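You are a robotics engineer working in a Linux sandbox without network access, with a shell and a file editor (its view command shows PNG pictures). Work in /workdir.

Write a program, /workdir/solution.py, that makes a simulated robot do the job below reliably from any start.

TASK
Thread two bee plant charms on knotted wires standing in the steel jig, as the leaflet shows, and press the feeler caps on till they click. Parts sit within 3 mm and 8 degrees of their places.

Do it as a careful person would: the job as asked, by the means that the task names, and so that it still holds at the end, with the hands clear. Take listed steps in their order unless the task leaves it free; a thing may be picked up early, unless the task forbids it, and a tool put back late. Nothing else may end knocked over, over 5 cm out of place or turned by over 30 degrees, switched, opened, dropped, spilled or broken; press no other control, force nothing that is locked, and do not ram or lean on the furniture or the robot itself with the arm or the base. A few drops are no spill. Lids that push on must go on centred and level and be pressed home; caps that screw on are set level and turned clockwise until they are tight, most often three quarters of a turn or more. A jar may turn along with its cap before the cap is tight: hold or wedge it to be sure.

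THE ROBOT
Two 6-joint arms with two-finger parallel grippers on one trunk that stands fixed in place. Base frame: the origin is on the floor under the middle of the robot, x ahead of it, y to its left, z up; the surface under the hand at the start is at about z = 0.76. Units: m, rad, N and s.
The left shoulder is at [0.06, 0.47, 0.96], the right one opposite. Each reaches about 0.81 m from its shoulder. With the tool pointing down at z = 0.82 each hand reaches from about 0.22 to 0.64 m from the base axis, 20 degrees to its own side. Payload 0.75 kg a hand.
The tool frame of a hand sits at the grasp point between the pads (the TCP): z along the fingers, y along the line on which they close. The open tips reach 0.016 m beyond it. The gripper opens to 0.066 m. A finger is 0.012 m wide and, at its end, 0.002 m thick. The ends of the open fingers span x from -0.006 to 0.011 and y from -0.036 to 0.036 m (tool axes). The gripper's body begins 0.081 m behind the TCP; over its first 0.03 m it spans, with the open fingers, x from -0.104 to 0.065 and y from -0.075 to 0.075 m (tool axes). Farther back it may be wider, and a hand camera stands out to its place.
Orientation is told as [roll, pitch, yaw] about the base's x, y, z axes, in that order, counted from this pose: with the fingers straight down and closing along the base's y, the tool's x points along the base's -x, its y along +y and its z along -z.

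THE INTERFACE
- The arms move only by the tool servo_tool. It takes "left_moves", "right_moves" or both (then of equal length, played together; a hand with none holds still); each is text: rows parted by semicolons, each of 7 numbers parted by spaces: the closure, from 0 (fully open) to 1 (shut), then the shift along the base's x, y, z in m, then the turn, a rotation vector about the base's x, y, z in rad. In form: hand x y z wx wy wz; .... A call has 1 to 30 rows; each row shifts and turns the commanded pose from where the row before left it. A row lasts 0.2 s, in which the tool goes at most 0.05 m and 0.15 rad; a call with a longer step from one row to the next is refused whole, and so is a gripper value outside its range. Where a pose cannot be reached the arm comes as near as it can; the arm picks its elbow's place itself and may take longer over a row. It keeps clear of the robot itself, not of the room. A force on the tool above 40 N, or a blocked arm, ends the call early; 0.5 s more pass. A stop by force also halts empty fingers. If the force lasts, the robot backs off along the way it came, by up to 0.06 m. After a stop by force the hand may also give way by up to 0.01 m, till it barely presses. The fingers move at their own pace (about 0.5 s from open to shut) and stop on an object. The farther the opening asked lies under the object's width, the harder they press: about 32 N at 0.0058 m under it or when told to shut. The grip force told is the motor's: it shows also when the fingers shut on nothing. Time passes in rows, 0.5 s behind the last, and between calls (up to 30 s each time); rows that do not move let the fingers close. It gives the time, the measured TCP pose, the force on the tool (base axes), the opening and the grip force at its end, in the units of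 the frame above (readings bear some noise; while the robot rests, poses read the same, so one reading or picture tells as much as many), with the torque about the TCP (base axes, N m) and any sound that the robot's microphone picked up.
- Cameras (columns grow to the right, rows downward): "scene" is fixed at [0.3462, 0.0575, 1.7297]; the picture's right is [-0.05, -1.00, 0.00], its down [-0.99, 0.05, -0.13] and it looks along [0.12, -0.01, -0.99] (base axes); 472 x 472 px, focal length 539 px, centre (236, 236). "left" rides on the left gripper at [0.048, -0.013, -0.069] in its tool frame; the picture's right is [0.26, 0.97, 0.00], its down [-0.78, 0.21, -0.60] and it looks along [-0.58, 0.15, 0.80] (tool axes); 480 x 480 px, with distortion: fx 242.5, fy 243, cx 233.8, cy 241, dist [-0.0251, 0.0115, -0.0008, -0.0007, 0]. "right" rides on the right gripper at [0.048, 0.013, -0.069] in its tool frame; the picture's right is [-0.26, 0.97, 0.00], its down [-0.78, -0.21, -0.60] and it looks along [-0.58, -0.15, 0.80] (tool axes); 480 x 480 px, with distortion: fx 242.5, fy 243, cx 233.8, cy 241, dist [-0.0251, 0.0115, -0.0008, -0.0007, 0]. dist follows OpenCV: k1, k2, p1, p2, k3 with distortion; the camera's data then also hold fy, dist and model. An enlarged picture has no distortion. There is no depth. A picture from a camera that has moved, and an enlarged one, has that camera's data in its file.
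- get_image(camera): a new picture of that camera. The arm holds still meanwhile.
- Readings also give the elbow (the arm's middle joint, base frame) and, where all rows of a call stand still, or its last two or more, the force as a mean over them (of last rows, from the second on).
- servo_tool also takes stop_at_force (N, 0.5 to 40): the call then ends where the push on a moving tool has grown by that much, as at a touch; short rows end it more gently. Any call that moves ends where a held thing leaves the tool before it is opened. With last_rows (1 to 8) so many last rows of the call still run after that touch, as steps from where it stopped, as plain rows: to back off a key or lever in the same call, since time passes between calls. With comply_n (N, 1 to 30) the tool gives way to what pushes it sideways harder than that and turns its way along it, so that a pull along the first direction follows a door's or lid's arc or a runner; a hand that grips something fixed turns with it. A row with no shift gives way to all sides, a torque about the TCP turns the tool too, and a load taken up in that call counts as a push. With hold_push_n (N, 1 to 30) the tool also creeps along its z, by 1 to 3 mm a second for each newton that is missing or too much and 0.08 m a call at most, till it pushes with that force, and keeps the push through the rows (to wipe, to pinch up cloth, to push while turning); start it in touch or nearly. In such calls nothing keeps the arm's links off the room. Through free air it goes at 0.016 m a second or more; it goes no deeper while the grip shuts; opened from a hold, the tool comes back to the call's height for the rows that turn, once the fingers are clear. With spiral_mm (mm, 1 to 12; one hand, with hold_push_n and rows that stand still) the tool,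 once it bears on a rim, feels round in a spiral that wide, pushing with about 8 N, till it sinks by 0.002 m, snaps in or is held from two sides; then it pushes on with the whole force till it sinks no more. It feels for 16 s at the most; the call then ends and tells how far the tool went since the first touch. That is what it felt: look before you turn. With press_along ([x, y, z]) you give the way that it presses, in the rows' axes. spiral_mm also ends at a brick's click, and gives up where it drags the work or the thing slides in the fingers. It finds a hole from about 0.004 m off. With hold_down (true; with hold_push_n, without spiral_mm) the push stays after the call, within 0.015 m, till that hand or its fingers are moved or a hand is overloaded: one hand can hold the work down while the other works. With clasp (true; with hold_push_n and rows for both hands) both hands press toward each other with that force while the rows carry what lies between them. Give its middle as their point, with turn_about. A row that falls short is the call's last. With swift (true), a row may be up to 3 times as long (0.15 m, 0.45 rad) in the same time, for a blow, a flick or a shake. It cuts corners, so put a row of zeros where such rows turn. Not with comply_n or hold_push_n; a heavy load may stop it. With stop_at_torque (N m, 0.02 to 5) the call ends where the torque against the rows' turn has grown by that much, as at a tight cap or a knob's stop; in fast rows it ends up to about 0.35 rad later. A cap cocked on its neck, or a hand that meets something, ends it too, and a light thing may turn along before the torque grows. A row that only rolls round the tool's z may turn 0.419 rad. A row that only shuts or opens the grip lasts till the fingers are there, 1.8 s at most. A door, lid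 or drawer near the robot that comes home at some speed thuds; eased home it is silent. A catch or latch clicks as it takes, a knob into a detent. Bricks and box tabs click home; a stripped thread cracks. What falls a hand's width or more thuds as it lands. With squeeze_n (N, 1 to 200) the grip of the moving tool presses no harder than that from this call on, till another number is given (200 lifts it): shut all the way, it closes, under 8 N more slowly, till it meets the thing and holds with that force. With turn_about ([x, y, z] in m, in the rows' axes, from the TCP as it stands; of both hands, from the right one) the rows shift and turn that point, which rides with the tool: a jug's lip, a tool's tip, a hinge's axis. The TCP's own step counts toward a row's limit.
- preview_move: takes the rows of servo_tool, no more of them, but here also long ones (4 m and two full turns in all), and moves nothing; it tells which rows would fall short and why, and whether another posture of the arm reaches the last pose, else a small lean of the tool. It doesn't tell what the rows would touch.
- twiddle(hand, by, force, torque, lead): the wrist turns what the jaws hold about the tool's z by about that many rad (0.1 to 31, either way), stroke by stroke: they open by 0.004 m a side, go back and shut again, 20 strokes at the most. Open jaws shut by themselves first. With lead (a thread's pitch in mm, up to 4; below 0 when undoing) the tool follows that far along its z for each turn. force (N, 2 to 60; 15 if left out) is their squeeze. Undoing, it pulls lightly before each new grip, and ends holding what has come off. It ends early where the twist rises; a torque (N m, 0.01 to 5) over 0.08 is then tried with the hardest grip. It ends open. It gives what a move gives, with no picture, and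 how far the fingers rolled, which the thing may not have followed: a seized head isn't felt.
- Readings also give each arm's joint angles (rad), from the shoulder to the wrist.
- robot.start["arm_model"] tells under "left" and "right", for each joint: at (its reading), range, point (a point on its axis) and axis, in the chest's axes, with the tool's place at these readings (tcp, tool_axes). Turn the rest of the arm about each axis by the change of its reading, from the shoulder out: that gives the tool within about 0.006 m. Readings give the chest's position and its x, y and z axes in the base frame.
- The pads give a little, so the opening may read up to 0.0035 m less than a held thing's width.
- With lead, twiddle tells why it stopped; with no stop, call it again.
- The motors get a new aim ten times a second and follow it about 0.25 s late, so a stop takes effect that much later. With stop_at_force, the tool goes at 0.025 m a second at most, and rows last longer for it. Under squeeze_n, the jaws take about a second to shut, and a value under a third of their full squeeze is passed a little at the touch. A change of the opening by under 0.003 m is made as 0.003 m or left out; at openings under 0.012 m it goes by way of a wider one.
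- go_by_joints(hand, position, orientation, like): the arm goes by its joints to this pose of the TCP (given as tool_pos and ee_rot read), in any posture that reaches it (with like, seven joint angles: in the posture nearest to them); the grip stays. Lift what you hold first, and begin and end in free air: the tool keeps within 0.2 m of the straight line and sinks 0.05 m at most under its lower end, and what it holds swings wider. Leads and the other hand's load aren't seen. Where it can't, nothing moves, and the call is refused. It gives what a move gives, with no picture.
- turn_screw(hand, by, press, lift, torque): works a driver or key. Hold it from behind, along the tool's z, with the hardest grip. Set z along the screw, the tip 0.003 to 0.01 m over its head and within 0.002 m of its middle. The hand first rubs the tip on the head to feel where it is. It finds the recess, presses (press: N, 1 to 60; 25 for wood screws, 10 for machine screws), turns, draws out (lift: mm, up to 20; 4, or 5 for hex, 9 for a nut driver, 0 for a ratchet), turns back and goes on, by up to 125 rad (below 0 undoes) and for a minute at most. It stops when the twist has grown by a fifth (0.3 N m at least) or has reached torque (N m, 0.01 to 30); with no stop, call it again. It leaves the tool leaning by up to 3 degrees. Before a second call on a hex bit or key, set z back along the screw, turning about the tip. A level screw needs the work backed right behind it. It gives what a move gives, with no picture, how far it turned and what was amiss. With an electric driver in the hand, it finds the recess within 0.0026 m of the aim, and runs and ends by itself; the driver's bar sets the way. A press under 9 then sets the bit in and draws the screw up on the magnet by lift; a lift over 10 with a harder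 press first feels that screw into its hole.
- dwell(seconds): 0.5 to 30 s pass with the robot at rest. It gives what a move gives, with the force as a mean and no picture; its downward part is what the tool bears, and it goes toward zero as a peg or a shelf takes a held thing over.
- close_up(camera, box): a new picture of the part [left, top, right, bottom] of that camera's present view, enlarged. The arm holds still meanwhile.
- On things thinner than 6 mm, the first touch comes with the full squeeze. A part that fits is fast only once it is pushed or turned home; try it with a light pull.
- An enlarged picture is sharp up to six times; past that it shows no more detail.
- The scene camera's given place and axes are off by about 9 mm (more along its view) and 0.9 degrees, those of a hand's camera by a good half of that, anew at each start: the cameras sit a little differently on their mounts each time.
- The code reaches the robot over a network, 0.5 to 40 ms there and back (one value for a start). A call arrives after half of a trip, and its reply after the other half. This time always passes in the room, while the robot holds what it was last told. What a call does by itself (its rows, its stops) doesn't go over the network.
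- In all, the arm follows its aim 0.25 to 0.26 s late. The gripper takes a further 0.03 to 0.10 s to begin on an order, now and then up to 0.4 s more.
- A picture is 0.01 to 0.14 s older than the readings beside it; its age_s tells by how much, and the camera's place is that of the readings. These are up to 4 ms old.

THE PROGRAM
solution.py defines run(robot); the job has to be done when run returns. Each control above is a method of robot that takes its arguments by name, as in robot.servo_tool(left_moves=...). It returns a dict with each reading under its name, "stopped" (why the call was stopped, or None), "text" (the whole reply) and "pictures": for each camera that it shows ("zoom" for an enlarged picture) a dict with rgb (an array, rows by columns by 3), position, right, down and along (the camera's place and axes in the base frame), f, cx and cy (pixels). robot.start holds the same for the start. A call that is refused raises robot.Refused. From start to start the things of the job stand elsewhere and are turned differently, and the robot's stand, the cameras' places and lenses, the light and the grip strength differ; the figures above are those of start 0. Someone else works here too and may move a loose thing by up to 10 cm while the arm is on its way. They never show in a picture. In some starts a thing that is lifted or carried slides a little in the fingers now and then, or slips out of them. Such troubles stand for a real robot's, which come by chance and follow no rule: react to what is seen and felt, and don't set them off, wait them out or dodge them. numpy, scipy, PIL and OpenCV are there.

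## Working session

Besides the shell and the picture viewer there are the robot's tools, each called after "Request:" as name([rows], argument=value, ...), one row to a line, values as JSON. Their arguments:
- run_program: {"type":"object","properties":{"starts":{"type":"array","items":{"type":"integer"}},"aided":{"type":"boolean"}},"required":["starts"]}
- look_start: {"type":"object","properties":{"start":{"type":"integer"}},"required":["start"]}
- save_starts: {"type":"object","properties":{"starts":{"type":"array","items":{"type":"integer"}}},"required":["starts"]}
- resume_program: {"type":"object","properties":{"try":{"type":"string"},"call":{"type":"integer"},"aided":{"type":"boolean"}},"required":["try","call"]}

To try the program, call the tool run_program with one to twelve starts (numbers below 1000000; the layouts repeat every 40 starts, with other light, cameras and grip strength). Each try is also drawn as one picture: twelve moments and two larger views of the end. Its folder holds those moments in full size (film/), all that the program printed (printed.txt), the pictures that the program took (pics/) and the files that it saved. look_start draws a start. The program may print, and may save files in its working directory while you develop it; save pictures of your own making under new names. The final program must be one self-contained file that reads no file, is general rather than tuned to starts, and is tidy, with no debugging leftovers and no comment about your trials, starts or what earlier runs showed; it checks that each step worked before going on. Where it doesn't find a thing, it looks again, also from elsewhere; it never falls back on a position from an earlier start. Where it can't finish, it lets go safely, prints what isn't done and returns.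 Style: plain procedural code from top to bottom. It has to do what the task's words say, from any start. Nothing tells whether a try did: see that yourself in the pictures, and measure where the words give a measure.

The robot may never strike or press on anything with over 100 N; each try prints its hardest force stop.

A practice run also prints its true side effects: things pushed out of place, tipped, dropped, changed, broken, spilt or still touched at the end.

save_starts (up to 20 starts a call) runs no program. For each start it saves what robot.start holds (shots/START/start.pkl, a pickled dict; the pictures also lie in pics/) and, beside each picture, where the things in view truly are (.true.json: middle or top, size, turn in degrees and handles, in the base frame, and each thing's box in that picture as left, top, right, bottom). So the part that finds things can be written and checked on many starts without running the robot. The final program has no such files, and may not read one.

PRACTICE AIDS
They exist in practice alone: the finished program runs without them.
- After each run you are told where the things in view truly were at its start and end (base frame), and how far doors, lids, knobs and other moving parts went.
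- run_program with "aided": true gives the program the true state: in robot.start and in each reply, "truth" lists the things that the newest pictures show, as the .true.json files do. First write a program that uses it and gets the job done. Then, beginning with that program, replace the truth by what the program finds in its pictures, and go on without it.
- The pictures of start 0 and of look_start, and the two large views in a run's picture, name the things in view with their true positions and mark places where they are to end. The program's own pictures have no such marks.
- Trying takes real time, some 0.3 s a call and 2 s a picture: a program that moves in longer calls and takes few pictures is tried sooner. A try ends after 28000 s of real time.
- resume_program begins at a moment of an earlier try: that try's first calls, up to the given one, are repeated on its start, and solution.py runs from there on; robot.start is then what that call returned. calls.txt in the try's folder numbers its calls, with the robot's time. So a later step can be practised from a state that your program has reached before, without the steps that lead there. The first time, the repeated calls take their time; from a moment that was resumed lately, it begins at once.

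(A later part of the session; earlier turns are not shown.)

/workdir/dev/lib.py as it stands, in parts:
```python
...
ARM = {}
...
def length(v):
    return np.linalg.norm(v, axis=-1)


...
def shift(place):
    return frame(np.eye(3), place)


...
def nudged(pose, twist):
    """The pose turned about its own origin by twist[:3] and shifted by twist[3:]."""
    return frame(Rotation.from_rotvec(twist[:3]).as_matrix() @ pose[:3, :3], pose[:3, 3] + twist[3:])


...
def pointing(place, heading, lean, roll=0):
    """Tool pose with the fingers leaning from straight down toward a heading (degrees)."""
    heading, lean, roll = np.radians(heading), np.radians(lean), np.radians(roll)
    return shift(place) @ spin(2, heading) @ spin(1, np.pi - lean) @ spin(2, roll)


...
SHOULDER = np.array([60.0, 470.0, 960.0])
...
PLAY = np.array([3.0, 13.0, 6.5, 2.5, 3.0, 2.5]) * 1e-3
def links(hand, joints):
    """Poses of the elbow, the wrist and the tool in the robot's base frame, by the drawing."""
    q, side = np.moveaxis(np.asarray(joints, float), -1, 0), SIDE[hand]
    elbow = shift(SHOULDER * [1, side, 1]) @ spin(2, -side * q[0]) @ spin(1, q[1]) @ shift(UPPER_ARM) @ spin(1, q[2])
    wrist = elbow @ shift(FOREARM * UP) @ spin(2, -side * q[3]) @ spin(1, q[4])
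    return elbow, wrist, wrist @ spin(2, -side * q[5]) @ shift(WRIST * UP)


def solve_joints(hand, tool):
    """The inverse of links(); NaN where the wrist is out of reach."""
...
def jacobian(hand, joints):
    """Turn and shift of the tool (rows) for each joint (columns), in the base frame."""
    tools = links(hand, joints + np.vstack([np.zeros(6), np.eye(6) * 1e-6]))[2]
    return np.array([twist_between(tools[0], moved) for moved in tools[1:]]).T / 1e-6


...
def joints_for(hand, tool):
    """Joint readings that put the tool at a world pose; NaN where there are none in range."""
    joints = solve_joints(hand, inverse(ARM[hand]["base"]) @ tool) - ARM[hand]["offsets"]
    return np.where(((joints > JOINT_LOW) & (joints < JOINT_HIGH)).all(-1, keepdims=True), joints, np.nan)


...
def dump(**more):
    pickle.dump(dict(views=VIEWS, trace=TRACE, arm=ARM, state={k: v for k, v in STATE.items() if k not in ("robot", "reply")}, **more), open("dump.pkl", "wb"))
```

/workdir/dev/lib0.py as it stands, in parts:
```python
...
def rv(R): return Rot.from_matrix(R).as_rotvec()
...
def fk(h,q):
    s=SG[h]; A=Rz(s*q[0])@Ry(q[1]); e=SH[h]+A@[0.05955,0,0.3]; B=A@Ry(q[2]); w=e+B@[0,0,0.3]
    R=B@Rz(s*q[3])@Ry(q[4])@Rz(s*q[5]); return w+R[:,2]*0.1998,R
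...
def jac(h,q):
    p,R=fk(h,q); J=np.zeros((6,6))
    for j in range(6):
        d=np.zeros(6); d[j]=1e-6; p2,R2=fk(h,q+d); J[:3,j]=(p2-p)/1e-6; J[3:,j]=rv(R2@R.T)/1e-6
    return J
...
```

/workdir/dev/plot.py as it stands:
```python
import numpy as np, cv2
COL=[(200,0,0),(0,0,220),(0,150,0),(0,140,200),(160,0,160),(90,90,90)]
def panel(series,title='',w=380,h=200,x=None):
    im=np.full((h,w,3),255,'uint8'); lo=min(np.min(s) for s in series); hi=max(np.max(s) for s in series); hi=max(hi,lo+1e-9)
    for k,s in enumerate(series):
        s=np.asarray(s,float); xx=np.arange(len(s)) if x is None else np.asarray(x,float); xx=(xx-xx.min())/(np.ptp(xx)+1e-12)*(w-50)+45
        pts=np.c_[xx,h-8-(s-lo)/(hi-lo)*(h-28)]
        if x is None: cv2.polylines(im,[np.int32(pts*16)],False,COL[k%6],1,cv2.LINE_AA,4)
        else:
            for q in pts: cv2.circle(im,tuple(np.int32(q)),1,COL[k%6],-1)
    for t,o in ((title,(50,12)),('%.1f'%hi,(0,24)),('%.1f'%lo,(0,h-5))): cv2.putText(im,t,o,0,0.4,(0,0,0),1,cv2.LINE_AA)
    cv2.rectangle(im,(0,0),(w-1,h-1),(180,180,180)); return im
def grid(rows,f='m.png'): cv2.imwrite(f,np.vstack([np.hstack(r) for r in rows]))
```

```bash
cd /workdir; ls runs | tail -3; cat runs/013_start*/log.txt | cut -c1-330
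```

```text
012_start0
013_start0
013_start3
   0.0 v0 board [500.  55. 760.]
  42.5 v8 calibrated left 8 [1.2 0.9 1.3 0.9 0.8 2.1 1.6 1.2] [  5.  -3.   8. -48.   2. -54.] [-14.79  -4.08   0.64   8.11  -2.88   0.32]
  83.6 v16 calibrated right 8 [1.  0.9 1.1 0.7 0.8 2.1 1.2 0.8] [  2.  -3.  -0. -13. -10. -43.] [11.23 -8.67  0.07  0.05 -3.99  3.8 ]
  96.2 v23 [(66, 66.0), (50, 49.9), (35, 35.0), (25, 25.1), (14, 14.1), (8, 7.9), (0, 0.0)]
 100.6 v23 arrive [ 0.93 -0.17 -0.63]
 111.8 v23 glide (0, 0, -5) 11 0.46 [(-0.1, 0.1, 1.7), (-0.3, 0.3, 0.1), (-0.3, 0.1, -2.1), (0.2, -1.0, 0.7), (0.3, -0.7, 0.8), (-0.3, -0.0, -0.4), (-0.5, 0.1, -0.9), (-0.8, -0.0, -0.9), (0.5, -0.1, 0.7), (0.6, 0.2, 1.0), (0.1, 0.2, 0.4)]
 122.0 v23 glide (1.5, -1, -8) 10 1.26 [(-0.1, 0.7, 2.3), (-0.1, 0.8, -2.1), (0.1, 0.6, -1.9), (0.4, 1.0, -1.2), (-0.6, -0.8, -0.6), (0.0, -1.9, -0.8), (0.5, -1.0, 0.7), (0.6, -1.0, 0.7), (-0.3, -0.1, -1.3), (-0.3, 0.1, -1.2)]
 130.7 v23 glide (1.5, -1, -10) 9 2.23 [(0.1, 1.0, -0.9), (-0.5, 0.6, -0.8), (0.3, -0.4, 0.6), (0.5, -0.6, 0.7), (0.3, -0.5, 1.4), (0.8, -0.2, 1.0), (0.6, 0.0, 0.6), (-0.1, 1.7, -1.5), (-1.7, -0.2, -1.4)]
 138.3 v23 glide (1, 0, -12) 8 0.1 [(-0.4, -0.7, 0.2), (-0.0, -0.5, 0.6), (0.6, -0.5, 1.2), (-0.5, 0.5, -0.9), (-0.3, 0.3, -0.5), (-0.2, 0.3, -0.4), (-0.2, 0.2, -0.2), (0.0, -0.0, -0.1)]
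 148.4 v23 glide (1, 0, -16) 10 0.15 [(0.4, -0.4, 2.2), (-0.1, 0.5, -0.2), (-0.3, 0.2, -0.6), (0.3, -0.4, -0.9), (0.0, 0.3, -0.4), (0.6, -0.2, 0.8), (0.3, 0.2, 0.4), (-0.2, 0.9, -0.7), (-0.3, 0.3, -0.2), (-0.1, 0.1, -0.0)]
 160.5 v23 glide (0, 0, -8) 12 0.32 [(0.3, 0.3, -6.4), (-0.5, -0.5, -4.2), (-0.5, -0.5, -4.0), (-0.3, -0.1, -3.3), (0.8, -0.6, 1.8), (0.6, -0.8, 1.8), (0.4, -0.5, 0.5), (0.0, 0.2, -0.5), (-0.0, 0.4, -0.2), (1.1, 0.5, 0.4), (1.0, 0.9, 0.6), (-0.1, 0.2, 0.2)]
 170.3 v23 glide (2, 2, -8) 10 1.8 [(-2.0, -1.3, 0.1), (0.8, 0.7, 0.4), (-0.2, 0.9, -0.7), (-0.6, 0.5, -1.2), (-0.3, -0.0, -0.5), (-0.3, -0.1, -0.3), (0.3, -0.6, 0.6), (0.4, 0.0, 0.5), (0.4, 0.0, 0.7), (-0.6, 1.3, -1.0)]
 178.5 v23 glide (2, 2, -14) 8 0.22 [(-0.7, 0.7, 3.9), (-0.5, 0.6, 1.0), (0.2, 0.1, 1.7), (0.7, -0.6, 0.2), (0.5, -0.4, 0.0), (-0.1, 0.6, -0.3), (-0.2, 0.5, -0.0), (-0.1, -0.0, -0.2)]
 180.9 v23 arrive [-1.83  0.94  2.29]
 189.5 v23 glide (0, 0, -5) 8 0.22 [(-0.5, 0.2, 0.2), (-1.0, 0.4, -0.3), (0.6, 0.5, -1.2), (0.2, -0.0, 0.4), (0.2, -0.2, 0.5), (0.3, -0.4, 0.6), (0.1, -0.2, 0.4), (-0.0, 0.0, 0.2)]
 200.7 v23 glide (1.5, -1, -8) 10 0.33 [(-1.0, 1.1, -0.1), (0.6, 0.3, -2.2), (0.8, 0.0, -0.2), (-0.1, -0.9, -0.0), (-0.6, 0.1, -1.9), (-0.3, 0.7, -1.8), (0.5, -0.8, 1.4), (0.4, -0.7, 1.0), (0.3, -0.7, 1.0), (-0.1, 0.3, 0.2)]
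 210.0 v23 glide (1.5, -1, -10) 9 0.18 [(-0.5, 0.7, -0.5), (-0.4, 0.6, -0.9), (-0.3, 0.7, -1.2), (-0.2, 0.5, -0.9), (-0.1, 0.5, -0.6), (0.1, -0.8, 0.8), (0.1, -1.1, 1.0), (0.2, -0.6, 0.8), (0.1, 0.1, -0.1)]
 218.6 v23 glide (1, 0, -12) 9 0.54 [(0.1, 0.5, 0.3), (-0.0, -0.2, -0.2), (-0.1, -0.3, -0.4), (-0.1, -0.4, 0.2), (0.4, 0.2, 0.1), (0.5, 0.1, 0.2), (0.5, 0.1, 0.2), (-0.5, -0.1, -0.1), (-0.5, -0.1, -0.2)]
 229.4 v23 glide (1, 0, -16) 10 0.79 [(-1.0, 0.8, 1.7), (-0.3, -0.5, 1.0), (-0.4, -0.6, 1.0), (0.6, 0.3, 1.0), (0.7, 0.1, 1.3), (0.4, 0.2, 1.0), (-0.3, 0.5, 0.6), (-0.1, 0.4, 0.9), (-0.5, 1.7, -1.4), (0.0, 0.2, -0.8)]
 240.9 v23 glide (0, 0, -8) 11 0.09 [(0.4, -0.8, -6.6), (0.0, -0.6, -7.0), (0.0, 0.1, -3.1), (0.0, 0.2, 0.3), (0.1, 0.1, 0.7), (0.6, -0.6, 2.4), (0.1, 0.6, -0.6), (0.3, -0.0, 0.6), (0.6, 0.0, 1.0), (-0.3, 0.2, 0.2), (-0.1, 0.0, 0.1)]
 243.7 v23 glide (2, 2, -8) 3 0.21 [(-0.8, -0.6, 0.0), (-0.3, -0.3, -0.1), (0.2, 0.1, -0.0)]
 255.1 v23 glide (2, 2, -14) 11 0.45 [(0.2, 0.5, 4.7), (-0.5, -0.1, 4.5), (-0.3, -0.2, -1.2), (0.7, -1.9, 0.3), (0.5, -1.0, -1.0), (-0.3, 0.1, -2.1), (-0.3, 0.5, -0.9), (0.6, -1.0, 1.9), (0.4, -0.6, 1.2), (-0.4, 0.6, -0.4), (-0.3, 0.4, 0.1)]
 257.7 v23 arrive [-0.26  0.53  3.01]
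 265.5 v23 glide (0, 0, -5) 8 0.27 [(-0.0, -0.2, 4.0), (-0.0, 0.0, 0.8), (-0.1, -0.3, -0.6), (0.1, -0.6, -0.6), (0.8, -1.1, 1.1), (0.9, -1.0, 1.4), (0.8, -0.8, 1.2), (0.2, -0.1, -0.2)]
 276.1 v23 glide (1.5, -1, -8) 10 0.43 [(-1.3, 0.9, 2.8), (0.0, 0.2, -1.8), (0.5, 0.2, -1.3), (0.1, -0.6, -0.9), (-0.3, 0.4, -2.2), (-0.3, 0.4, -2.1), (-0.3, 0.5, -2.0), (0.6, -0.2, -0.3), (0.3, 0.1, -1.1), (0.1, 0.4, 0.0)]
 285.9 v23 glide (1.5, -1, -10) 9 0.59 [(0.2, -0.5, 3.2), (0.8, -0.3, 0.1), (0.1, 0.3, -0.8), (0.0, 0.7, -1.6), (0.6, -0.1, -0.5), (0.6, -0.3, -0.4), (0.5, -0.3, -0.2), (0.2, -0.1, -0.6), (0.2, -0.0, -0.6)]
 295.0 v23 glide (1, 0, -12) 9 0.92 [(-0.2, 0.1, -0.2), (-0.2, 0.1, -0.3), (-0.2, 0.1, 0.3), (-0.1, -0.4, 0.5), (-0.0, -0.6, 0.9), (-1.2, 0.6, -1.4), (-0.0, 0.4, 0.1), (0.0, 0.8, -0.4), (0.4, 0.8, 0.3)]
 305.6 v23 glide (1, 0, -16) 10 0.45 [(0.4, 0.2, 4.5), (-0.0, 0.3, -1.5), (0.4, -0.9, 0.3), (-0.4, -1.2, 0.0), (-0.6, -0.5, -1.0), (-0.0, 0.4, -1.3), (0.1, 0.4, -1.3), (0.2, 0.4, -1.1), (0.1, -0.4, 0.3), (0.0, -0.3, 0.3)]
 317.7 v23 glide (0, 0, -8) 12 1.42 [(0.8, 0.1, -7.4), (0.8, 0.6, -4.1), (1.8, -0.1, -1.4), (0.3, -1.5, 0.8), (0.0, 0.0, 0.8), (-0.3, 0.3, 0.1), (-0.5, 0.5, 0.1), (-0.3, 0.1, 0.6), (-0.1, -0.1, 0.9), (-0.2, 0.0, 0.9), (-0.1, 0.1, 1.0), (-0.1, -0.2, 1.4)]
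 323.8 v23 glide (2, 2, -8) 6 0.29 [(-1.4, -1.5, 1.3), (-0.0, -0.3, 0.2), (-0.0, -0.3, 0.1), (-0.4, -0.1, -0.6), (-0.4, -0.3, -0.6), (-0.0, -0.2, -0.2)]
 335.8 v23 glide (2, 2, -14) 11 1.38 [(0.1, 1.0, 4.4), (0.6, -0.5, 1.6), (0.3, 0.3, 1.2), (-0.1, 0.6, 0.2), (-0.2, 1.0, -0.5), (-0.2, -0.7, -0.5), (-0.1, -0.8, -0.4), (0.5, -0.5, -0.3), (0.5, -0.3, -0.5), (0.5, -0.4, -0.5), (1.1, -0.6, 0.6)]
   0.0 v0 board [475. -45. 760.]
  41.7 v8 calibrated left 8 [1.  1.3 0.8 1.  0.5 1.4 1.3 1.2] [  3. -15.   2. -20. -10.  75.] [-5.56  1.63 -0.12  0.91 -5.37  0.45]
  83.7 v16 calibrated right 8 [1.3 0.6 0.8 0.9 1.  2.1 0.9 1. ] [ -2.  -8.   1.  20.  22. -78.] [ 6.71 -6.   -0.35  0.97 -3.27  1.59]
  96.2 v23 [(66, 66.10000000000001), (50, 50.2), (35, 35.0), (25, 25.1), (14, 14.1), (8, 8.0), (0, 0.0)]
 100.3 v23 arrive [1.93 0.07 0.59]
 108.4 v23 glide (0, 0, -5) 8 0.25 [(0.8, -0.4, 4.1), (1.3, -0.5, 4.1), (0.6, 0.5, -0.1), (0.5, 0.4, -0.2), (-0.4, -1.2, 0.9), (0.5, -0.6, 2.2), (0.2, 0.2, 0.9), (0.2, -0.1, 0.2)]
 117.8 v23 glide (1.5, -1, -8) 9 0.16 [(-0.5, 0.1, 2.3), (-0.3, -0.8, 1.1), (-0.6, 0.2, -2.0), (-0.6, 0.2, -3.0), (-0.2, -0.2, -1.5), (0.1, -0.4, 0.7), (0.6, 0.8, -0.0), (0.5, 0.7, -0.0), (-0.1, 0.1, -0.0)]
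 126.3 v23 glide (1.5, -1, -10) 9 1.14 [(0.3, -0.4, 1.8), (0.2, -0.4, 1.6), (0.2, -0.3, 1.3), (-0.4, 0.1, -1.5), (-0.4, 0.1, -1.6), (-0.4, 0.1, -1.6), (0.0, 0.4, 0.2), (-0.1, 0.3, 0.1), (-0.4, 0.2, -1.0)]
 135.3 v23 glide (1, 0, -12) 9 0.31 [(0.1, -0.7, 0.5), (-0.1, -0.6, 0.4), (-0.8, 0.6, -2.5), (-0.8, 0.5, -2.4), (0.2, 1.0, -1.4), (0.7, 0.6, -0.1), (0.4, 0.3, -0.0), (-0.2, -0.2, 0.1), (-0.1, -0.2, 0.2)]
 144.3 v23 glide (1, 0, -16) 9 0.19 [(0.2, -0.5, 4.2), (-0.3, -0.5, 1.3), (-0.8, -0.4, -1.0), (-0.7, -0.2, -0.9), (-0.5, -0.1, -1.1), (0.5, 0.1, 0.2), (0.5, 0.4, 0.2), (0.1, 0.1, 0.3), (-0.0, 0.1, 0.2)]
 156.5 v23 glide (0, 0, -8) 12 0.55 [(0.9, 0.2, -6.3), (1.0, -0.4, -2.3), (-0.1, -0.9, -0.8), (-0.3, -0.9, -1.3), (0.1, 1.3, -5.5), (-0.1, 1.3, -3.8), (0.2, -0.1, 1.0), (0.3, -0.1, 1.2), (0.2, 0.6, -0.1), (0.4, 0.4, 0.1), (0.3, 0.5, 0.2), (0.3, 0.4, 0.3)]
 165.5 v23 glide (2, 2, -8) 9 0.16 [(-0.2, -0.3, 0.5), (-0.3, -0.1, -0.4), (-0.6, -0.6, -0.4), (-0.6, -0.8, 0.3), (0.5, 0.1, 0.1), (0.3, -0.0, 0.3), (-1.1, -0.6, -0.3), (0.2, -0.0, 0.5), (0.0, 0.1, 0.1)]
 172.4 v23 glide (2, 2, -14) 7 0.29 [(0.2, 0.1, 5.2), (-0.3, 0.4, 0.9), (-0.4, 0.7, -2.6), (-0.4, 0.7, -2.6), (0.5, -0.7, 1.5), (0.6, -0.6, 1.5), (0.1, 0.0, 0.3)]
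 174.9 v23 arrive [0.43 1.22 3.4 ]
 185.8 v23 glide (0, 0, -5) 11 0.15 [(0.0, 0.2, 1.3), (0.1, 1.0, 0.0), (0.0, 0.9, -2.2), (-0.6, 0.8, -4.5), (0.3, -1.0, 2.0), (0.2, -0.3, 0.7), (0.2, -0.2, 0.6), (0.1, -0.2, 0.4), (0.1, -0.3, 0.3), (-0.2, -0.3, 0.0), (0.1, -0.0, -0.1)]
 196.3 v23 glide (1.5, -1, -8) 10 0.85 [(-0.6, 1.1, 1.2), (-0.2, 0.4, -2.3), (-0.3, 0.3, -2.0), (0.1, -0.1, 0.6), (-0.0, -0.2, 0.8), (-0.0, -0.2, 0.8), (0.0, -0.1, 0.7), (0.7, 0.6, 0.1), (0.2, 0.5, -0.6), (0.4, -0.4, 0.6)]
 206.6 v23 glide (1.5, -1, -10) 10 1.05 [(0.2, -0.0, 1.6), (-0.6, 1.6, -2.0), (-0.4, 1.3, -1.1), (-0.0, 0.9, -1.6), (0.0, -0.6, -1.1), (-0.1, -1.2, 1.3), (0.0, -1.1, 1.2), (-0.5, 0.5, -1.5), (0.3, -0.5, 0.9), (0.3, -0.5, 0.9)]
 216.5 v23 glide (1, 0, -12) 10 2.38 [(0.3, -0.5, 0.9), (-0.2, -0.4, 0.0), (0.9, 1.1, -2.4), (-0.5, 0.5, -1.1), (0.1, -0.2, 0.9), (-0.0, -0.6, 1.2), (0.1, -0.7, 1.6), (0.2, -0.1, 1.0), (0.2, -0.2, 1.0), (-0.3, 1.1, -2.1)]
 222.6 v23 glide (1, 0, -16) 6 0.29 [(-0.4, 1.1, -2.3), (-0.4, 1.2, -2.4), (-0.1, -0.4, -0.3), (0.1, -0.5, 0.7), (0.1, -0.5, 0.7), (0.0, -0.3, -0.0)]
 235.0 v23 glide (0, 0, -8) 12 1.15 [(0.7, 0.7, -7.1), (0.8, -0.5, -2.4), (0.9, -0.6, -2.3), (0.1, 0.7, -3.2), (0.2, -0.1, -1.8), (0.3, -0.0, -0.5), (0.3, -0.0, -0.1), (-0.5, -0.1, 0.1), (-0.5, 0.1, 0.5), (0.5, 0.2, 0.7), (0.6, 0.8, -0.0), (-1.0, -0.3, -0.5)]
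 244.9 v23 glide (2, 2, -8) 10 0.33 [(-2.2, -2.9, 1.4), (1.1, -0.5, 1.7), (-0.1, 0.2, -0.8), (-0.1, 0.1, -0.4), (0.0, 0.2, 0.2), (0.1, -0.5, 1.5), (0.1, -0.4, 1.4), (-0.5, 0.6, -1.4), (-0.4, 0.7, -0.9), (0.0, 0.1, 0.3)]
 256.8 v23 glide (2, 2, -14) 11 0.66 [(0.4, -0.0, 5.3), (0.6, 0.6, 2.3), (1.4, 0.6, 1.1), (0.6, 1.1, -0.4), (-0.3, 0.4, -1.0), (-0.1, -0.3, 0.1), (0.9, 0.6, -0.1), (0.5, 0.3, -0.1), (-0.1, 0.0, -0.5), (-0.5, -0.2, -0.5), (-0.2, -0.0, -0.6)]
 259.3 v23 arrive [-0.55  1.51  3.78]
 270.5 v23 glide (0, 0, -5) 11 0.44 [(-0.3, 0.4, 1.3), (-0.2, 0.2, 1.1), (-0.4, 0.4, -3.5), (0.3, -1.3, -0.5), (0.1, -0.1, -2.3), (-0.2, 0.7, -3.6), (-0.5, 0.8, -3.2), (0.3, -0.8, 0.5), (0.3, -0.8, 0.9), (0.2, -0.5, 0.8), (-0.3, 0.3, -0.0)]
 281.5 v23 glide (1.5, -1, -8) 10 0.79 [(-1.1, 0.6, 5.2), (-0.6, 0.6, 0.2), (0.2, 0.9, -1.4), (0.1, -0.7, 0.4), (0.5, -0.7, 1.1), (0.3, -0.4, 0.3), (0.3, -0.3, 0.6), (0.2, -0.2, 0.5), (0.0, -0.1, 0.4), (0.1, -0.3, 0.7)]
 292.7 v23 glide (1.5, -1, -10) 10 0.44 [(0.0, 0.1, 2.3), (0.4, -0.5, -1.3), (0.6, -1.0, -0.3), (0.7, -0.8, -0.5), (0.5, -0.8, -0.9), (0.7, -1.0, -0.9), (0.4, -0.5, -2.0), (0.4, 0.8, -3.2), (0.2, 0.8, -1.0), (-0.2, 0.2, -0.3)]
 301.9 v23 glide (1, 0, -12) 9 1.08 [(0.0, -0.2, 1.5), (-0.3, 0.5, -0.2), (-0.2, 0.1, 0.4), (-0.2, 0.1, 0.6), (-0.3, 0.1, 0.7), (-0.5, 0.9, -0.4), (-0.4, 0.8, 0.1), (-0.1, 0.1, 1.2), (-0.1, 0.1, 1.1)]
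 312.8 v23 glide (1, 0, -16) 11 1.16 [(-0.1, 0.1, 4.8), (-0.2, 0.4, 3.2), (0.1, -0.1, -1.3), (0.4, -0.7, -0.1), (0.2, -0.3, -1.2), (-0.2, 0.2, -1.8), (0.1, -0.9, 0.3), (0.4, -0.5, 0.5), (0.1, 0.7, -1.4), (0.1, 0.5, -1.2), (0.1, -0.7, 0.9)]
 324.8 v23 glide (0, 0, -8) 11 1.23 [(1.1, -0.7, -6.7), (0.5, 0.1, -1.7), (-0.1, 0.0, 0.5), (-0.1, 0.4, 0.3), (-0.1, 0.3, 0.6), (-0.3, 0.4, 0.5), (-0.4, 0.5, 1.0), (-0.0, 0.6, 1.8), (0.4, 0.1, 3.4), (0.3, 0.4, 0.5), (-0.6, -0.5, -0.9)]
 335.4 v23 glide (2, 2, -8) 10 1.4 [(-1.2, -1.4, -0.5), (0.3, -1.0, 0.7), (0.5, -1.1, 1.0), (0.1, -0.9, 0.2), (-0.3, 0.2, -2.1), (-0.6, 0.6, -2.9), (-0.4, 0.5, -2.3), (0.0, -0.1, -0.4), (-0.1, -0.2, 0.7), (0.1, -0.2, 1.4)]
 338.9 v23 glide (2, 2, -14) 3 0.29 [(-0.4, 1.0, 5.1), (0.2, 0.1, 5.1), (0.3, -0.0, 0.1)]
```

```bash
cd /workdir/dev; cat > b5.py <<'E'
from lib import *
from plot import *
import sys
rows=[]
for st in (0,3):
    D=pickle.load(open(f'../runs/013_start{st}/dump.pkl','rb')); ARM.update(D['arm']); h='left'
    TR=[t for t in D['trace'] if t[4]>97]
    segs=[];
    for t in TR:
        if length(t[1][:3])>1e-9: segs.append([t])
        else: segs[-1].append(t)
    for seg in [s for s in segs if len(s)>20][:2]:
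        T=links(h,seg[0][2])[2]; A=[seg[0][2]];Q=[seg[0][3]]
        for t in seg[1:]:
            T=nudged(T,t[1]); A.append(solve_joints(h,T)); Q.append(t[3])
        A=np.array(A);Q=np.array(Q); A=(A-Q[0])*1e3;Q=(Q-Q[0])*1e3
        rows.append([panel([A[:,j],Q[:,j]],'j%d'%j,w=320,h=150) for j in range(6)])
        rows.append([panel([np.diff(Q[:,j])],'dq vs (a-q_prev) j%d'%j,w=320,h=110,x=A[1:,j]-Q[:-1,j]) for j in range(6)])
grid(rows)
E
python b5.py
```

```text
(no output)
```

View /workdir/dev/m.png

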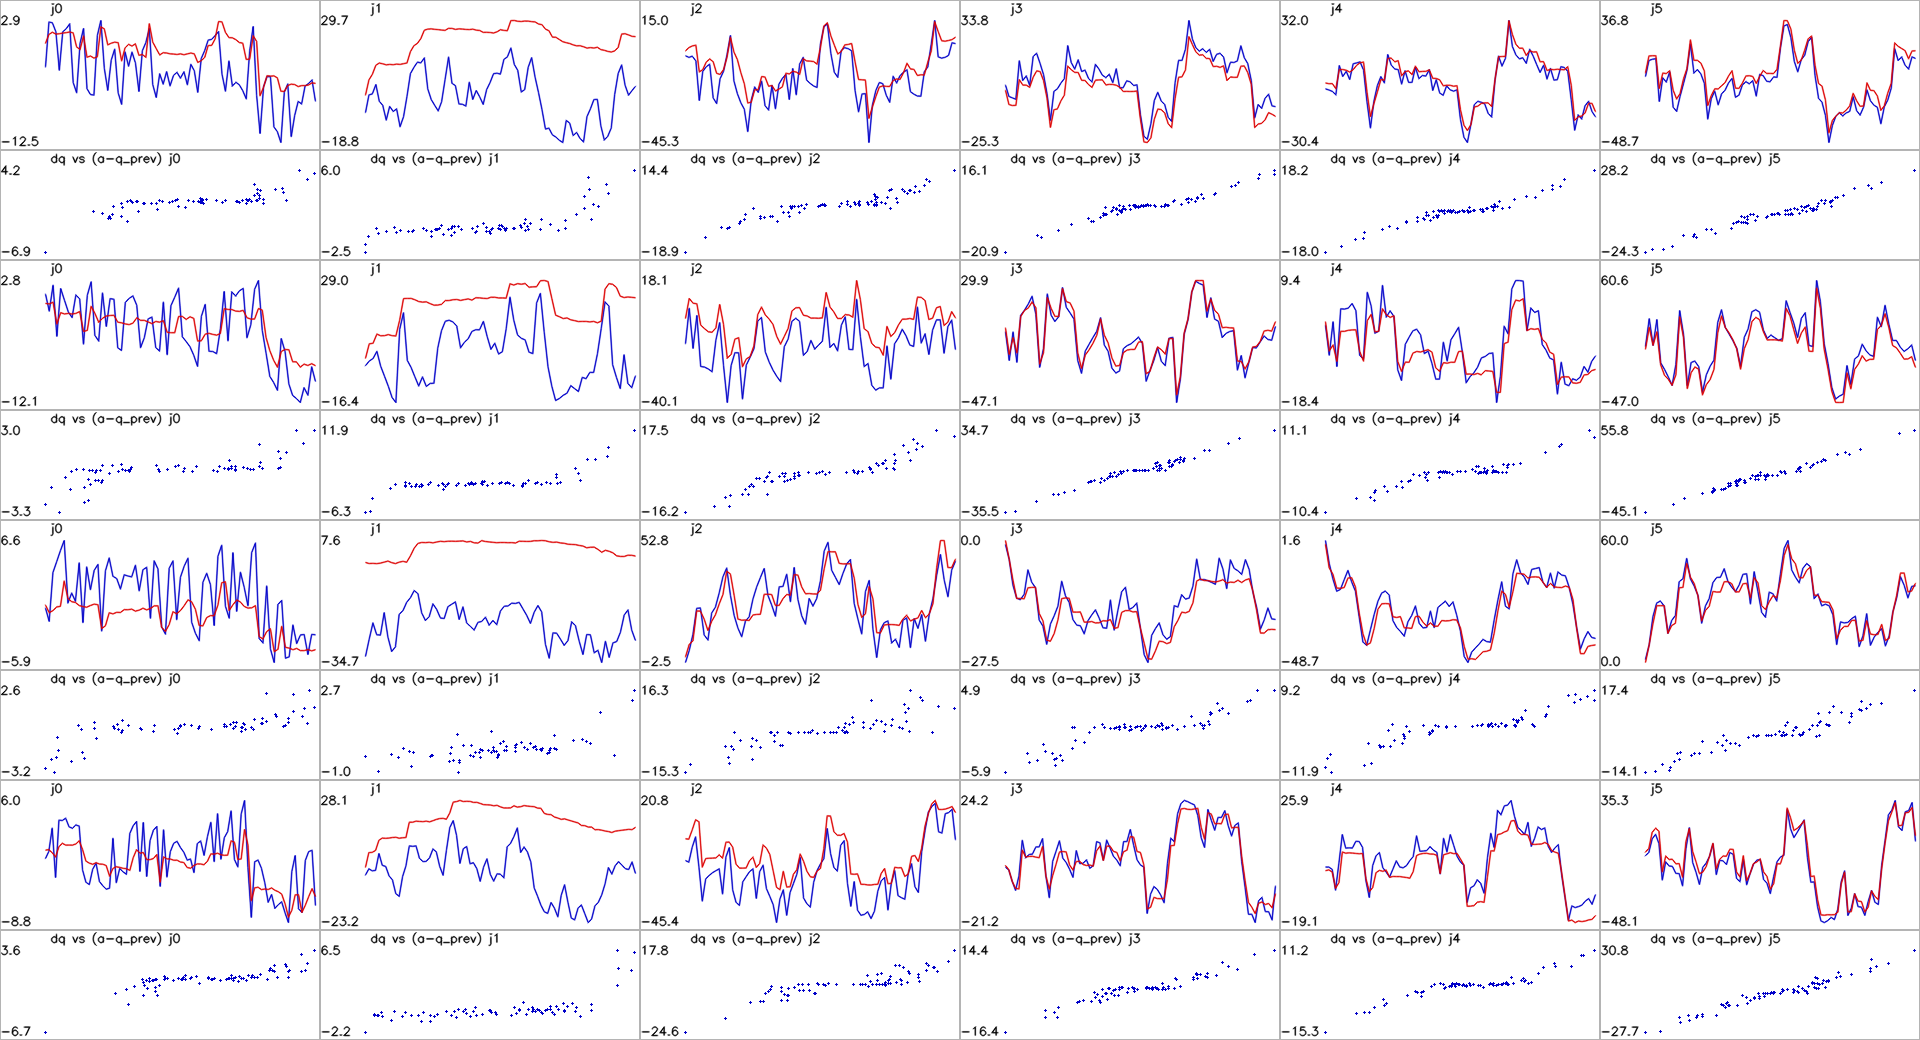

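```bash
cd /workdir/dev; cat > b6.py <<'E'
from lib0 import *
import glob,sys
q0,D=pickle.load(open('../runs/012_start0/D.pkl','rb')); h='left'
def qbest(h,q,p,R):
    p0,R1=fk(h,q); J=jac(h,q); W=np.r_[[1/0.12e-3]*3,[1/0.8e-3]*3]
    A=np.vstack([J*W[:,None],np.eye(6)/0.53e-3]); b=np.r_[np.r_[p-p0,rv(R@R1.T)]*W,np.zeros(6)]
    return q+np.linalg.lstsq(A,b,rcond=None)[0]
for tag,ax,js in (('z',2,[0,0,0,-1,-1,1]),('y',1,[0,0,-1,0,1,0])):
    d=[x for x in D if x[0]==tag]; Q=np.array([qbest(h,x[2],*x[3]) for x in d])@js*1e3; P=np.array([fk(h,x[1])[0][ax] for x in d])*1e3
    print(tag,' '.join('%.1f:%.0f'%(p,x) for p,x in zip(P[1:],np.diff(Q))))
D=pickle.load(open(glob.glob('../runs/010*/D.pkl')[0],'rb')); q0=D[1][1]
for tag,qc,q,(p,R),t in D[:34]: print(tag,((qbest(h,q,p,R)-q0)*1e3).round(0)[[0,2,3,4,5]],end='; ')
E
python b6.py
```

```text
z 929.6:1 929.2:0 928.8:0 928.4:5 928.0:0 927.6:-0 927.2:4 926.8:0 926.4:0 926.0:5 925.6:0 925.2:6 924.8:-0 924.4:5 924.0:4 923.6:0 923.2:2 922.8:0 922.4:5 922.0:-0 921.6:1 921.2:7 920.8:-1 920.4:0 920.0:0 919.6:8 919.2:3 918.8:0 918.4:0 918.0:2 917.6:6 917.2:0 916.8:6 916.4:-0 916.0:6 915.6:1 915.2:8 914.8:-0 914.4:1 914.0:0 913.6:-0 913.2:6 912.8:1 912.4:-0 912.0:0 911.6:5 911.2:0 910.8:5 910.4:2 910.0:-0 910.4:6 910.8:0 911.2:-0 911.6:-0 912.0:-1 912.4:-2 912.8:0 913.2:0 913.6:-6 914.0:0 914.4:-2 914.8:0 915.2:-1 915.6:-4 916.0:-0 916.4:0 916.8:-8 917.2:-4 917.6:-4 918.0:-1 918.4:-2 918.8:-1 919.2:0 919.6:-2 920.0:-1 920.4:-0 920.8:-13 921.2:0 921.6:-3 922.0:-0 922.4:0 922.8:-3 923.2:0 923.6:-5 924.0:-4 924.4:-2 924.8:-9 925.2:-0 925.6:-0 926.0:-0 926.4:0 926.8:-1 927.2:-3 927.6:-1 928.0:-8 928.4:-0 928.8:1 929.2:-2 929.6:-7 930.0:-2
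y 59.7:-1 59.4:2 59.1:-0 58.8:1 58.5:1 58.2:1 57.9:0 57.6:0 57.3:3 57.0:9 56.7:2 56.4:1 56.1:3 55.8:1 55.5:-0 55.2:1 54.9:4 54.6:0 54.3:9 54.0:-0 53.7:2 53.4:-0 53.1:0 52.8:0 52.5:0 52.2:2 51.9:3 51.6:3 51.3:12 51.0:0 50.7:2 50.4:1 50.1:0 49.8:0 49.5:2 49.2:8 48.9:-0 48.6:0 48.3:3 48.0:0 48.3:0 48.6:2 48.9:0 49.2:1 49.5:0 49.8:-0 50.1:0 50.4:-0 50.7:-2 51.0:-0 51.3:-2 51.6:-0 51.9:-12 52.2:-0 52.5:0 52.8:-0 53.1:-2 53.4:-2 53.7:-1 54.0:-5 54.3:-0 54.6:-0 54.9:-0 55.2:-3 55.5:0 55.8:-9 56.1:-0 56.4:0 56.7:-5 57.0:-2 57.3:0 57.6:-5 57.9:-3 58.2:-0 58.5:-5 58.8:-1 59.1:0 59.4:-5 59.7:-2 60.0:0
w12+ [ 9.  5.  3.  3. -1.]; w12- [ 2.  5.  6.  4. -5.]; w12+ [10.  5.  3.  3. -3.]; w12- [ 3.  5. -0.  2. -3.]; w12+ [ 9.  6. -1.  3. -0.]; w12- [ 4.  9. -7.  1.  6.]; w12+ [ 9.  8. -3.  1.  2.]; w12- [ 3.  8.  0.  7. -2.]; w12+ [ 7.  8.  4.  6. -3.]; w12- [ 5.  8. -2.  5.  2.]; w12+ [ 8.  8.  2.  3. -1.]; w12- [ 3.  8. -1.  3. -0.]; w12+ [ 8.  8.  3.  3. -1.]; w12- [ 3.  8. -2.  2.  0.]; w12+ [10.  8. -6.  2.  4.]; w12- [ 4. 11. -2. -5. -1.]; w12n5+ [ 7. 10.  1.  7. -3.]; w12n5- [ -1.   8.   9.   7. -10.]; w12n5+ [ 9.  9. -4.  2.  2.]; w12n5- [ 3.  8. -1. -1. -1.]; w12n5+ [ 9.  9. -6. -1.  6.]; w12n5- [ 1.  8.  7.  5. -7.]; w12n5+ [ 7.  6.  3. 10. -3.]; w12n5- [-1.  6.  7.  7. -7.]; w12n5+ [10.  6. -4.  1.  2.]; w12n5- [ 1.  6.  7.  2. -7.]; w12n5+ [10.  6. -4.  6.  2.]; w12n5- [ 3.  6. -1.  6.  1.]; w12n5+ [11.  7. -6.  5.  7.]; w12n5- [ 3.  5. -1.  7. -4.]; w12n5+ [10.  6. -5.  4.  4.]; w12n5- [ 2.  7. -1. -2. -1.]; w6+ [ 4.  8. -3. -1.  5.]; w6- [ 1.  8. -0. -1. -3.]; 
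```

```bash
cd /workdir/dev; cat > b7.py <<'E'
from lib import *
from scipy.optimize import least_squares
from scipy.special import ndtr
def soft(x,s): return x*ndtr(x/s)+s*np.exp(-x*x/2/s/s)/2.5066
for st in (0,3):
    D=pickle.load(open(f'../runs/013_start{st}/dump.pkl','rb')); ARM.update(D['arm']); h='left'
    TR=[t for t in D['trace'] if t[4]>97]
    segs=[];
    for t in TR:
        if length(t[1][:3])>1e-9: segs.append([t])
        else: segs[-1].append(t)
    SS=[]
    for seg in [s for s in segs if len(s)>20]:
        T=links(h,seg[0][2])[2]; A=[seg[0][2]];Q=[seg[0][3]]
        for t in seg[1:]:
            T=nudged(T,t[1]); A.append(solve_joints(h,T)); Q.append(t[3])
        SS.append((np.array(A)*1e3,np.array(Q)*1e3)); print(length(links(h,Q[0])[1][:2,3]-SHOULDER[:2]).round(),end=' ')
    print()
    RES=[]
    for j in range(6):
        def res(x):
            o=[]
            for k,(A,Q) in enumerate(SS):
                e=A[1:,j]-Q[:-1,j]-x[3+k]
                o.append(np.diff(Q[:,j])-x[1]*(soft(e-x[0],1)-soft(-e-x[0],1))-x[2]*np.clip(e,-x[0],x[0]))
            return np.concatenate(o)
        o=least_squares(res,np.r_[PLAY[j]*1e3,1,0.03,[np.mean(A[:,j]-Q[:,j]) for A,Q in SS]])
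        mv=np.concatenate([abs(A[1:,j]-Q[:-1,j]-o.x[3+k])>o.x[0]-0.5 for k,(A,Q) in enumerate(SS)])
        print(st,j,o.x.round(2),'sd moving %.2f still %.2f'%(o.fun[mv].std(),o.fun[~mv].std()),mv.mean().round(2)); RES.append(o.fun)
    print(np.corrcoef(RES).round(2))
E
python b7.py
```

```text
488.0 466.0 457.0 
0 0 [ 4.08  1.19  0.06 -2.53  0.02  0.27] sd moving 0.77 still 0.39 0.42
0 1 [ 14.65   0.82   0.02 -24.41 -19.52 -21.86] sd moving 1.57 still 0.35 0.22
0 2 [  8.85   1.     0.18  -6.26 -11.87  -6.91] sd moving 2.04 still 1.05 0.49
0 3 [ 4.09  1.03  0.15  5.77 -1.94  4.02] sd moving 1.46 still 0.57 0.74
0 4 [ 3.44  0.98  0.06 -1.99  1.84 -4.14] sd moving 0.90 still 0.48 0.54
0 5 [ 6.86  1.05  0.46 -5.57  5.9  -1.66] sd moving 1.98 still 1.83 0.68
[[ 1.   -0.05  0.    0.19  0.41  0.08]
 [-0.05  1.   -0.28 -0.02  0.05 -0.18]
 [ 0.   -0.28  1.   -0.48 -0.24  0.51]
 [ 0.19 -0.02 -0.48  1.    0.26 -0.67]
 [ 0.41  0.05 -0.24  0.26  1.   -0.11]
 [ 0.08 -0.18  0.51 -0.67 -0.11  1.  ]]
573.0 554.0 545.0 
3 0 [ 3.4   1.03  0.02  1.97  1.14 -0.38] sd moving 0.72 still 0.22 0.39
3 1 [ 18.29   1.12   0.03 -31.87 -24.51 -24.88] sd moving 1.40 still 0.38 0.13
3 2 [  9.87   0.87   0.22  -2.53 -11.15 -11.91] sd moving 3.19 still 1.89 0.47
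3 3 [ 2.79  0.97 -0.03  1.72  0.47  4.55] sd moving 1.09 still 0.39 0.71
3 4 [4.72 1.11 0.08 1.87 3.55 0.96] sd moving 1.35 still 0.45 0.37
3 5 [ 4.29  1.    0.32  0.1  -2.23 -1.74] sd moving 2.01 still 1.05 0.77
[[ 1.   -0.02 -0.04 -0.03  0.26  0.11]
 [-0.02  1.   -0.36  0.2   0.18 -0.23]
 [-0.04 -0.36  1.   -0.7  -0.51  0.76]
 [-0.03  0.2  -0.7   1.    0.26 -0.8 ]
 [ 0.26  0.18 -0.51  0.26  1.   -0.3 ]
 [ 0.11 -0.23  0.76 -0.8  -0.3   1.  ]]
```

```bash
cd /workdir/dev; cat > b8.py <<'E'
from lib import *
from scipy.special import ndtr
import itertools
def soft(x,s): return x*ndtr(x/s)+s*np.exp(-x*x/2/s/s)/2.5066
HW={0:[4,14.6,7.5,3.3,3.4,3],3:[3.4,18,8,2.8,4.2,3]}
for st in (0,3):
    D=pickle.load(open(f'../runs/013_start{st}/dump.pkl','rb')); ARM.update(D['arm']); h='left'
    TR=[t for t in D['trace'] if t[4]>97]
    segs=[];
    for t in TR:
        if length(t[1][:3])>1e-9: segs.append([t])
        else: segs[-1].append(t)
    for seg in [s for s in segs if len(s)>20]:
        T=links(h,seg[0][2])[2]; P=np.cumsum([t[1][3:] for t in seg[1:]],0); Q=np.array([t[3] for t in seg])*1e3; hw=np.array(HW[st])
        M=np.linalg.inv(jacobian(h,seg[0][2]))[:,3:]*1e3
        def cost(Pq):
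            e=Pq@M.T-Q[:-1]; c=(Pq@M.T-Q[1:]).mean(0); dq=np.diff(Q,axis=0)
            for it in range(8):
                x=e-c; r=dq-(soft(x-hw,.6)-soft(-x-hw,.6))-0.03*np.clip(x,-hw,hw); c=c-r.mean(0)*1.3
            return (r[:,[0,2,3,4,5]]**2).mean()**.5
        out=['none %.2f'%cost(P)]
        for L in (1,1.5,2):
            cs=[(cost(np.round(P/L+ph)*L),ph) for ph in itertools.product(np.arange(0,1,.125),repeat=3)]
            b=min(cs); out.append('L%.1f best %.2f med %.2f %s'%(L,b[0],np.median([c[0] for c in cs]),np.array(b[1])))
        print(st,out)
E
python b8.py
```

```text
0 ['none 1.26', 'L1.0 best 1.27 med 1.46 [0.5  0.75 0.5 ]', 'L1.5 best 1.38 med 1.71 [0.88 0.75 0.38]', 'L2.0 best 1.66 med 1.98 [0.   0.12 0.  ]']
0 ['none 1.53', 'L1.0 best 1.55 med 1.76 [0.5  0.62 0.75]', 'L1.5 best 1.64 med 1.96 [0.25 0.12 0.  ]', 'L2.0 best 1.90 med 2.29 [0.5  0.5  0.62]']
0 ['none 1.38', 'L1.0 best 1.39 med 1.56 [0.62 0.62 0.25]', 'L1.5 best 1.58 med 1.74 [0.88 0.88 0.62]', 'L2.0 best 1.78 med 2.01 [0.   0.62 0.88]']
3 ['none 2.12', 'L1.0 best 2.05 med 2.42 [0.5  0.   0.75]', 'L1.5 best 2.32 med 2.83 [0.5  0.25 0.25]', 'L2.0 best 2.26 med 3.25 [0.5  0.88 0.88]']
3 ['none 1.69', 'L1.0 best 1.71 med 1.96 [0.12 0.88 0.5 ]', 'L1.5 best 1.91 med 2.29 [0.5  0.62 0.5 ]', 'L2.0 best 2.26 med 2.64 [0.25 0.25 0.88]']
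3 ['none 1.25', 'L1.0 best 1.27 med 1.56 [0.25 0.5  0.  ]', 'L1.5 best 1.49 med 1.86 [0.88 0.5  0.5 ]', 'L2.0 best 1.93 med 2.22 [0.25 0.5  0.5 ]']
```

```bash
cd /workdir/dev; sed -e 's|cs=\[(cost(np.round(P/L+ph)\*L),ph)|PM=links(h,Q[:-1]/1e3)[2][:,:3,3] if L>0 else links(h,Q[1:]/1e3)[2][:,:3,3]; PM=PM-PM[0]; L=abs(L); cs=[(cost(PM+np.round((P-PM)/L+ph)*L),ph)|' -e 's|for L in (1,1.5,2)|for L in (1,-1,2)|' b8.py > b9.py; python b9.py
```

```text
0 ['none 1.26', 'L1.0 best 1.32 med 1.47 [0.88 0.75 0.5 ]', 'L1.0 best 1.32 med 1.48 [0.75 0.   0.12]', 'L2.0 best 1.71 med 1.97 [0.75 0.12 0.5 ]']
0 ['none 1.53', 'L1.0 best 1.54 med 1.76 [0.   0.88 0.88]', 'L1.0 best 1.63 med 1.76 [0.25 0.75 0.38]', 'L2.0 best 1.86 med 2.26 [0.   0.5  0.25]']
0 ['none 1.38', 'L1.0 best 1.39 med 1.53 [0.5  0.75 0.38]', 'L1.0 best 1.44 med 1.56 [0.88 0.5  0.25]', 'L2.0 best 1.67 med 1.96 [0.38 0.25 0.  ]']
3 ['none 2.12', 'L1.0 best 2.04 med 2.41 [0.   0.88 0.12]', 'L1.0 best 2.09 med 2.48 [0.38 0.25 0.25]', 'L2.0 best 2.77 med 3.26 [0.75 0.88 0.38]']
3 ['none 1.69', 'L1.0 best 1.69 med 1.97 [0.   0.75 0.38]', 'L1.0 best 1.74 med 1.99 [0.5  0.88 0.88]', 'L2.0 best 2.16 med 2.64 [0.62 0.12 0.88]']
3 ['none 1.25', 'L1.0 best 1.29 med 1.56 [0.5  0.62 0.62]', 'L1.0 best 1.31 med 1.55 [0.25 0.75 0.75]', 'L2.0 best 1.93 med 2.26 [0.5  0.75 0.38]']
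```

```bash
cd /workdir/dev; cat > b10.py <<'E'
from lib import *
rng=np.random.default_rng(1)
h='left'; ARM[h]=dict(base=shift([-495,0,-760]),offsets=np.zeros(6))
PL=np.array([3.7,15.5,7.5,3.2,3.7,3.0])*1e-3
def trial(lam,wz,gain,learn,K,park):
    q=joints_for(h,pointing((10,rng.choice([-15,35,85]),150),rng.uniform(-30,0),rng.uniform(40,90)))
    if np.isnan(q[0]): return
    hw=PL*rng.uniform(.85,1.15,6); A=np.linalg.inv(jacobian(h,q))[:,3:]; J=jacobian(h,q)[3:].T
    e=hw*np.sign(A@[0,0,-1]+rng.normal(0,1e-3,6)); s=np.clip(e+rng.normal(0,2e-3,6),-PL,PL); p=np.zeros(3); W=np.array([1,1,wz])
    def step(goal):
        nonlocal e,s,p
        want=(goal-p-rng.normal(0,.1,3))*gain; best=want.copy(); nz=rng.normal(0,.5,(K//2,1,3))@A.T+rng.normal(0,.8e-3,(K//2,1,6)); nz=np.r_[nz,-nz]
        for sp in (4,1.5,.5):
            sh=best+np.r_[np.zeros((1,3)),rng.normal(0,sp,(200,3))]; a=s+sh@A.T+nz
            c=(((((a-np.clip(a,-PL,PL))@J)-want)*W)**2).sum(-1).mean(0)+lam*(sh**2).sum(1)+park*((np.clip(a[0]-nz[0],-PL,PL)/PL)**2).sum(1); best=sh[c.argmin()]
        a=e+A@best; n=A@rng.normal(0,.42,3); dq=a+n-np.clip(a+n,-hw,hw); dq+=.04*(a-dq); e=a-dq; p=p+dq@J
        dqm=dq+rng.normal(0,.3e-3,6); s=np.clip(s+A@best-dqm,-PL,PL); s=s+learn*(np.abs(dqm)>1.2e-3)*(np.sign(dqm)*PL-s)
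    goal=np.r_[rng.normal(0,2,2),-6]; n=0
    for z in (-3,-6): step(np.r_[goal[:2],z])
    while n<15 and length((goal-p)*[1,1,.35])>.35: step(goal); n+=1
    E=[]
    for z in (2,4,6): step(goal-[0,0,z]); E.append(np.r_[length((goal-p)[:2]),p[2]-goal[2]+z])
    return np.r_[n,np.array(E).T.ravel()]
for cfg in [(.002,1,1,0,2,0),(.002,.4,1,0,12,0),(.002,.4,1,.5,12,0),(.01,.4,1,.5,12,0),(.003,.4,.8,.5,12,0),(.003,.25,1,.5,12,0),(.003,.4,1,.5,12,.02),(.001,.3,1,.3,24,.005)]:
    R=np.array([r for r in (trial(*cfg) for _ in range(150)) if r is not None])
    print(cfg,'steps %.1f fail %.2f'%(R[:,0].mean(),(R[:,0]>=15).mean()),'lat rms',np.sqrt((R[:,1:4]**2).mean(0)),'p>1',(R[:,1:3].max(1)>1).mean().round(2),'z',R[:,4:].mean(0),R[:,4:].std(0))
E
python b10.py
```

```text
(0.002, 1, 1, 0, 2, 0) steps 9.4 fail 0.42 lat rms [1.15 1.38 1.4 ] p>1 0.57 z [ 0.53  0.34 -0.01] [1.36 1.48 1.61]
(0.002, 0.4, 1, 0, 12, 0) steps 10.3 fail 0.55 lat rms [0.6  0.71 0.74] p>1 0.21 z [0.59 1.03 0.85] [1.79 1.97 2.38]
(0.002, 0.4, 1, 0.5, 12, 0) steps 7.2 fail 0.30 lat rms [0.52 0.71 0.85] p>1 0.19 z [0.42 0.85 1.13] [1.59 1.94 1.94]
(0.01, 0.4, 1, 0.5, 12, 0) steps 9.5 fail 0.52 lat rms [0.57 0.62 0.7 ] p>1 0.16 z [0.17 0.94 1.22] [1.69 1.67 1.83]
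(0.003, 0.4, 0.8, 0.5, 12, 0) steps 9.3 fail 0.49 lat rms [0.59 0.59 0.71] p>1 0.11 z [0.77 1.29 1.55] [1.73 1.66 2.16]
(0.003, 0.25, 1, 0.5, 12, 0) steps 10.0 fail 0.56 lat rms [0.44 0.47 0.6 ] p>1 0.07 z [0.18 1.22 1.45] [2.16 2.16 2.26]
(0.003, 0.4, 1, 0.5, 12, 0.02) steps 8.4 fail 0.48 lat rms [0.54 0.6  0.61] p>1 0.11 z [0.3  0.59 0.75] [1.65 1.46 1.67]
(0.001, 0.3, 1, 0.3, 24, 0.005) steps 9.7 fail 0.51 lat rms [0.42 0.5  0.6 ] p>1 0.05 z [0.23 0.94 1.2 ] [1.97 2.06 2.27]
```

```bash
cd /workdir/dev; python - <<'E'
s=open('b10.py').read()
s=s.replace("for sp in (4,1.5,.5):","for sp,m in ((6,1500),(2,300),(.7,200),(.3,100)):").replace("(200,3)","(m,3)")
s=s[:s.index("for cfg in")]+'''for cfg in [(.0005,.4,1,.4,12,0),(.0005,.3,1,.4,12,.005),(.0002,.25,1,.4,16,.003),(.0005,.6,1,.4,12,.005),(.0005,.4,.8,.4,12,.005)]:
    R=np.array([r for r in (trial(*cfg) for _ in range(130)) if r is not None])
    print(cfg,'steps %.1f fail %.2f'%(R[:,0].mean(),(R[:,0]>=15).mean()),'lat rms',np.sqrt((R[:,1:4]**2).mean(0)),'p>1',(R[:,1:3].max(1)>1).mean().round(2),'z',R[:,4:].mean(0),R[:,4:].std(0))
'''
open('b10.py','w').write(s)
E
python b10.py
```

```text
(0.0005, 0.4, 1, 0.4, 12, 0) steps 7.8 fail 0.31 lat rms [0.5  0.6  0.63] p>1 0.1 z [ 0.53  0.28 -0.08] [1.33 1.35 1.25]
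(0.0005, 0.3, 1, 0.4, 12, 0.005) steps 8.7 fail 0.41 lat rms [0.46 0.59 0.61] p>1 0.1 z [0.69 0.79 0.27] [1.7  1.79 1.61]
(0.0002, 0.25, 1, 0.4, 16, 0.003) steps 8.2 fail 0.39 lat rms [0.44 0.54 0.54] p>1 0.07 z [0.56 0.61 0.61] [1.65 1.77 1.96]
(0.0005, 0.6, 1, 0.4, 12, 0.005) steps 7.2 fail 0.24 lat rms [0.62 0.64 0.67] p>1 0.16 z [0.11 0.1  0.1 ] [1.26 1.13 0.99]
(0.0005, 0.4, 0.8, 0.4, 12, 0.005) steps 8.9 fail 0.44 lat rms [0.5  0.62 0.64] p>1 0.15 z [0.78 1.25 1.15] [1.38 1.48 1.54]
```

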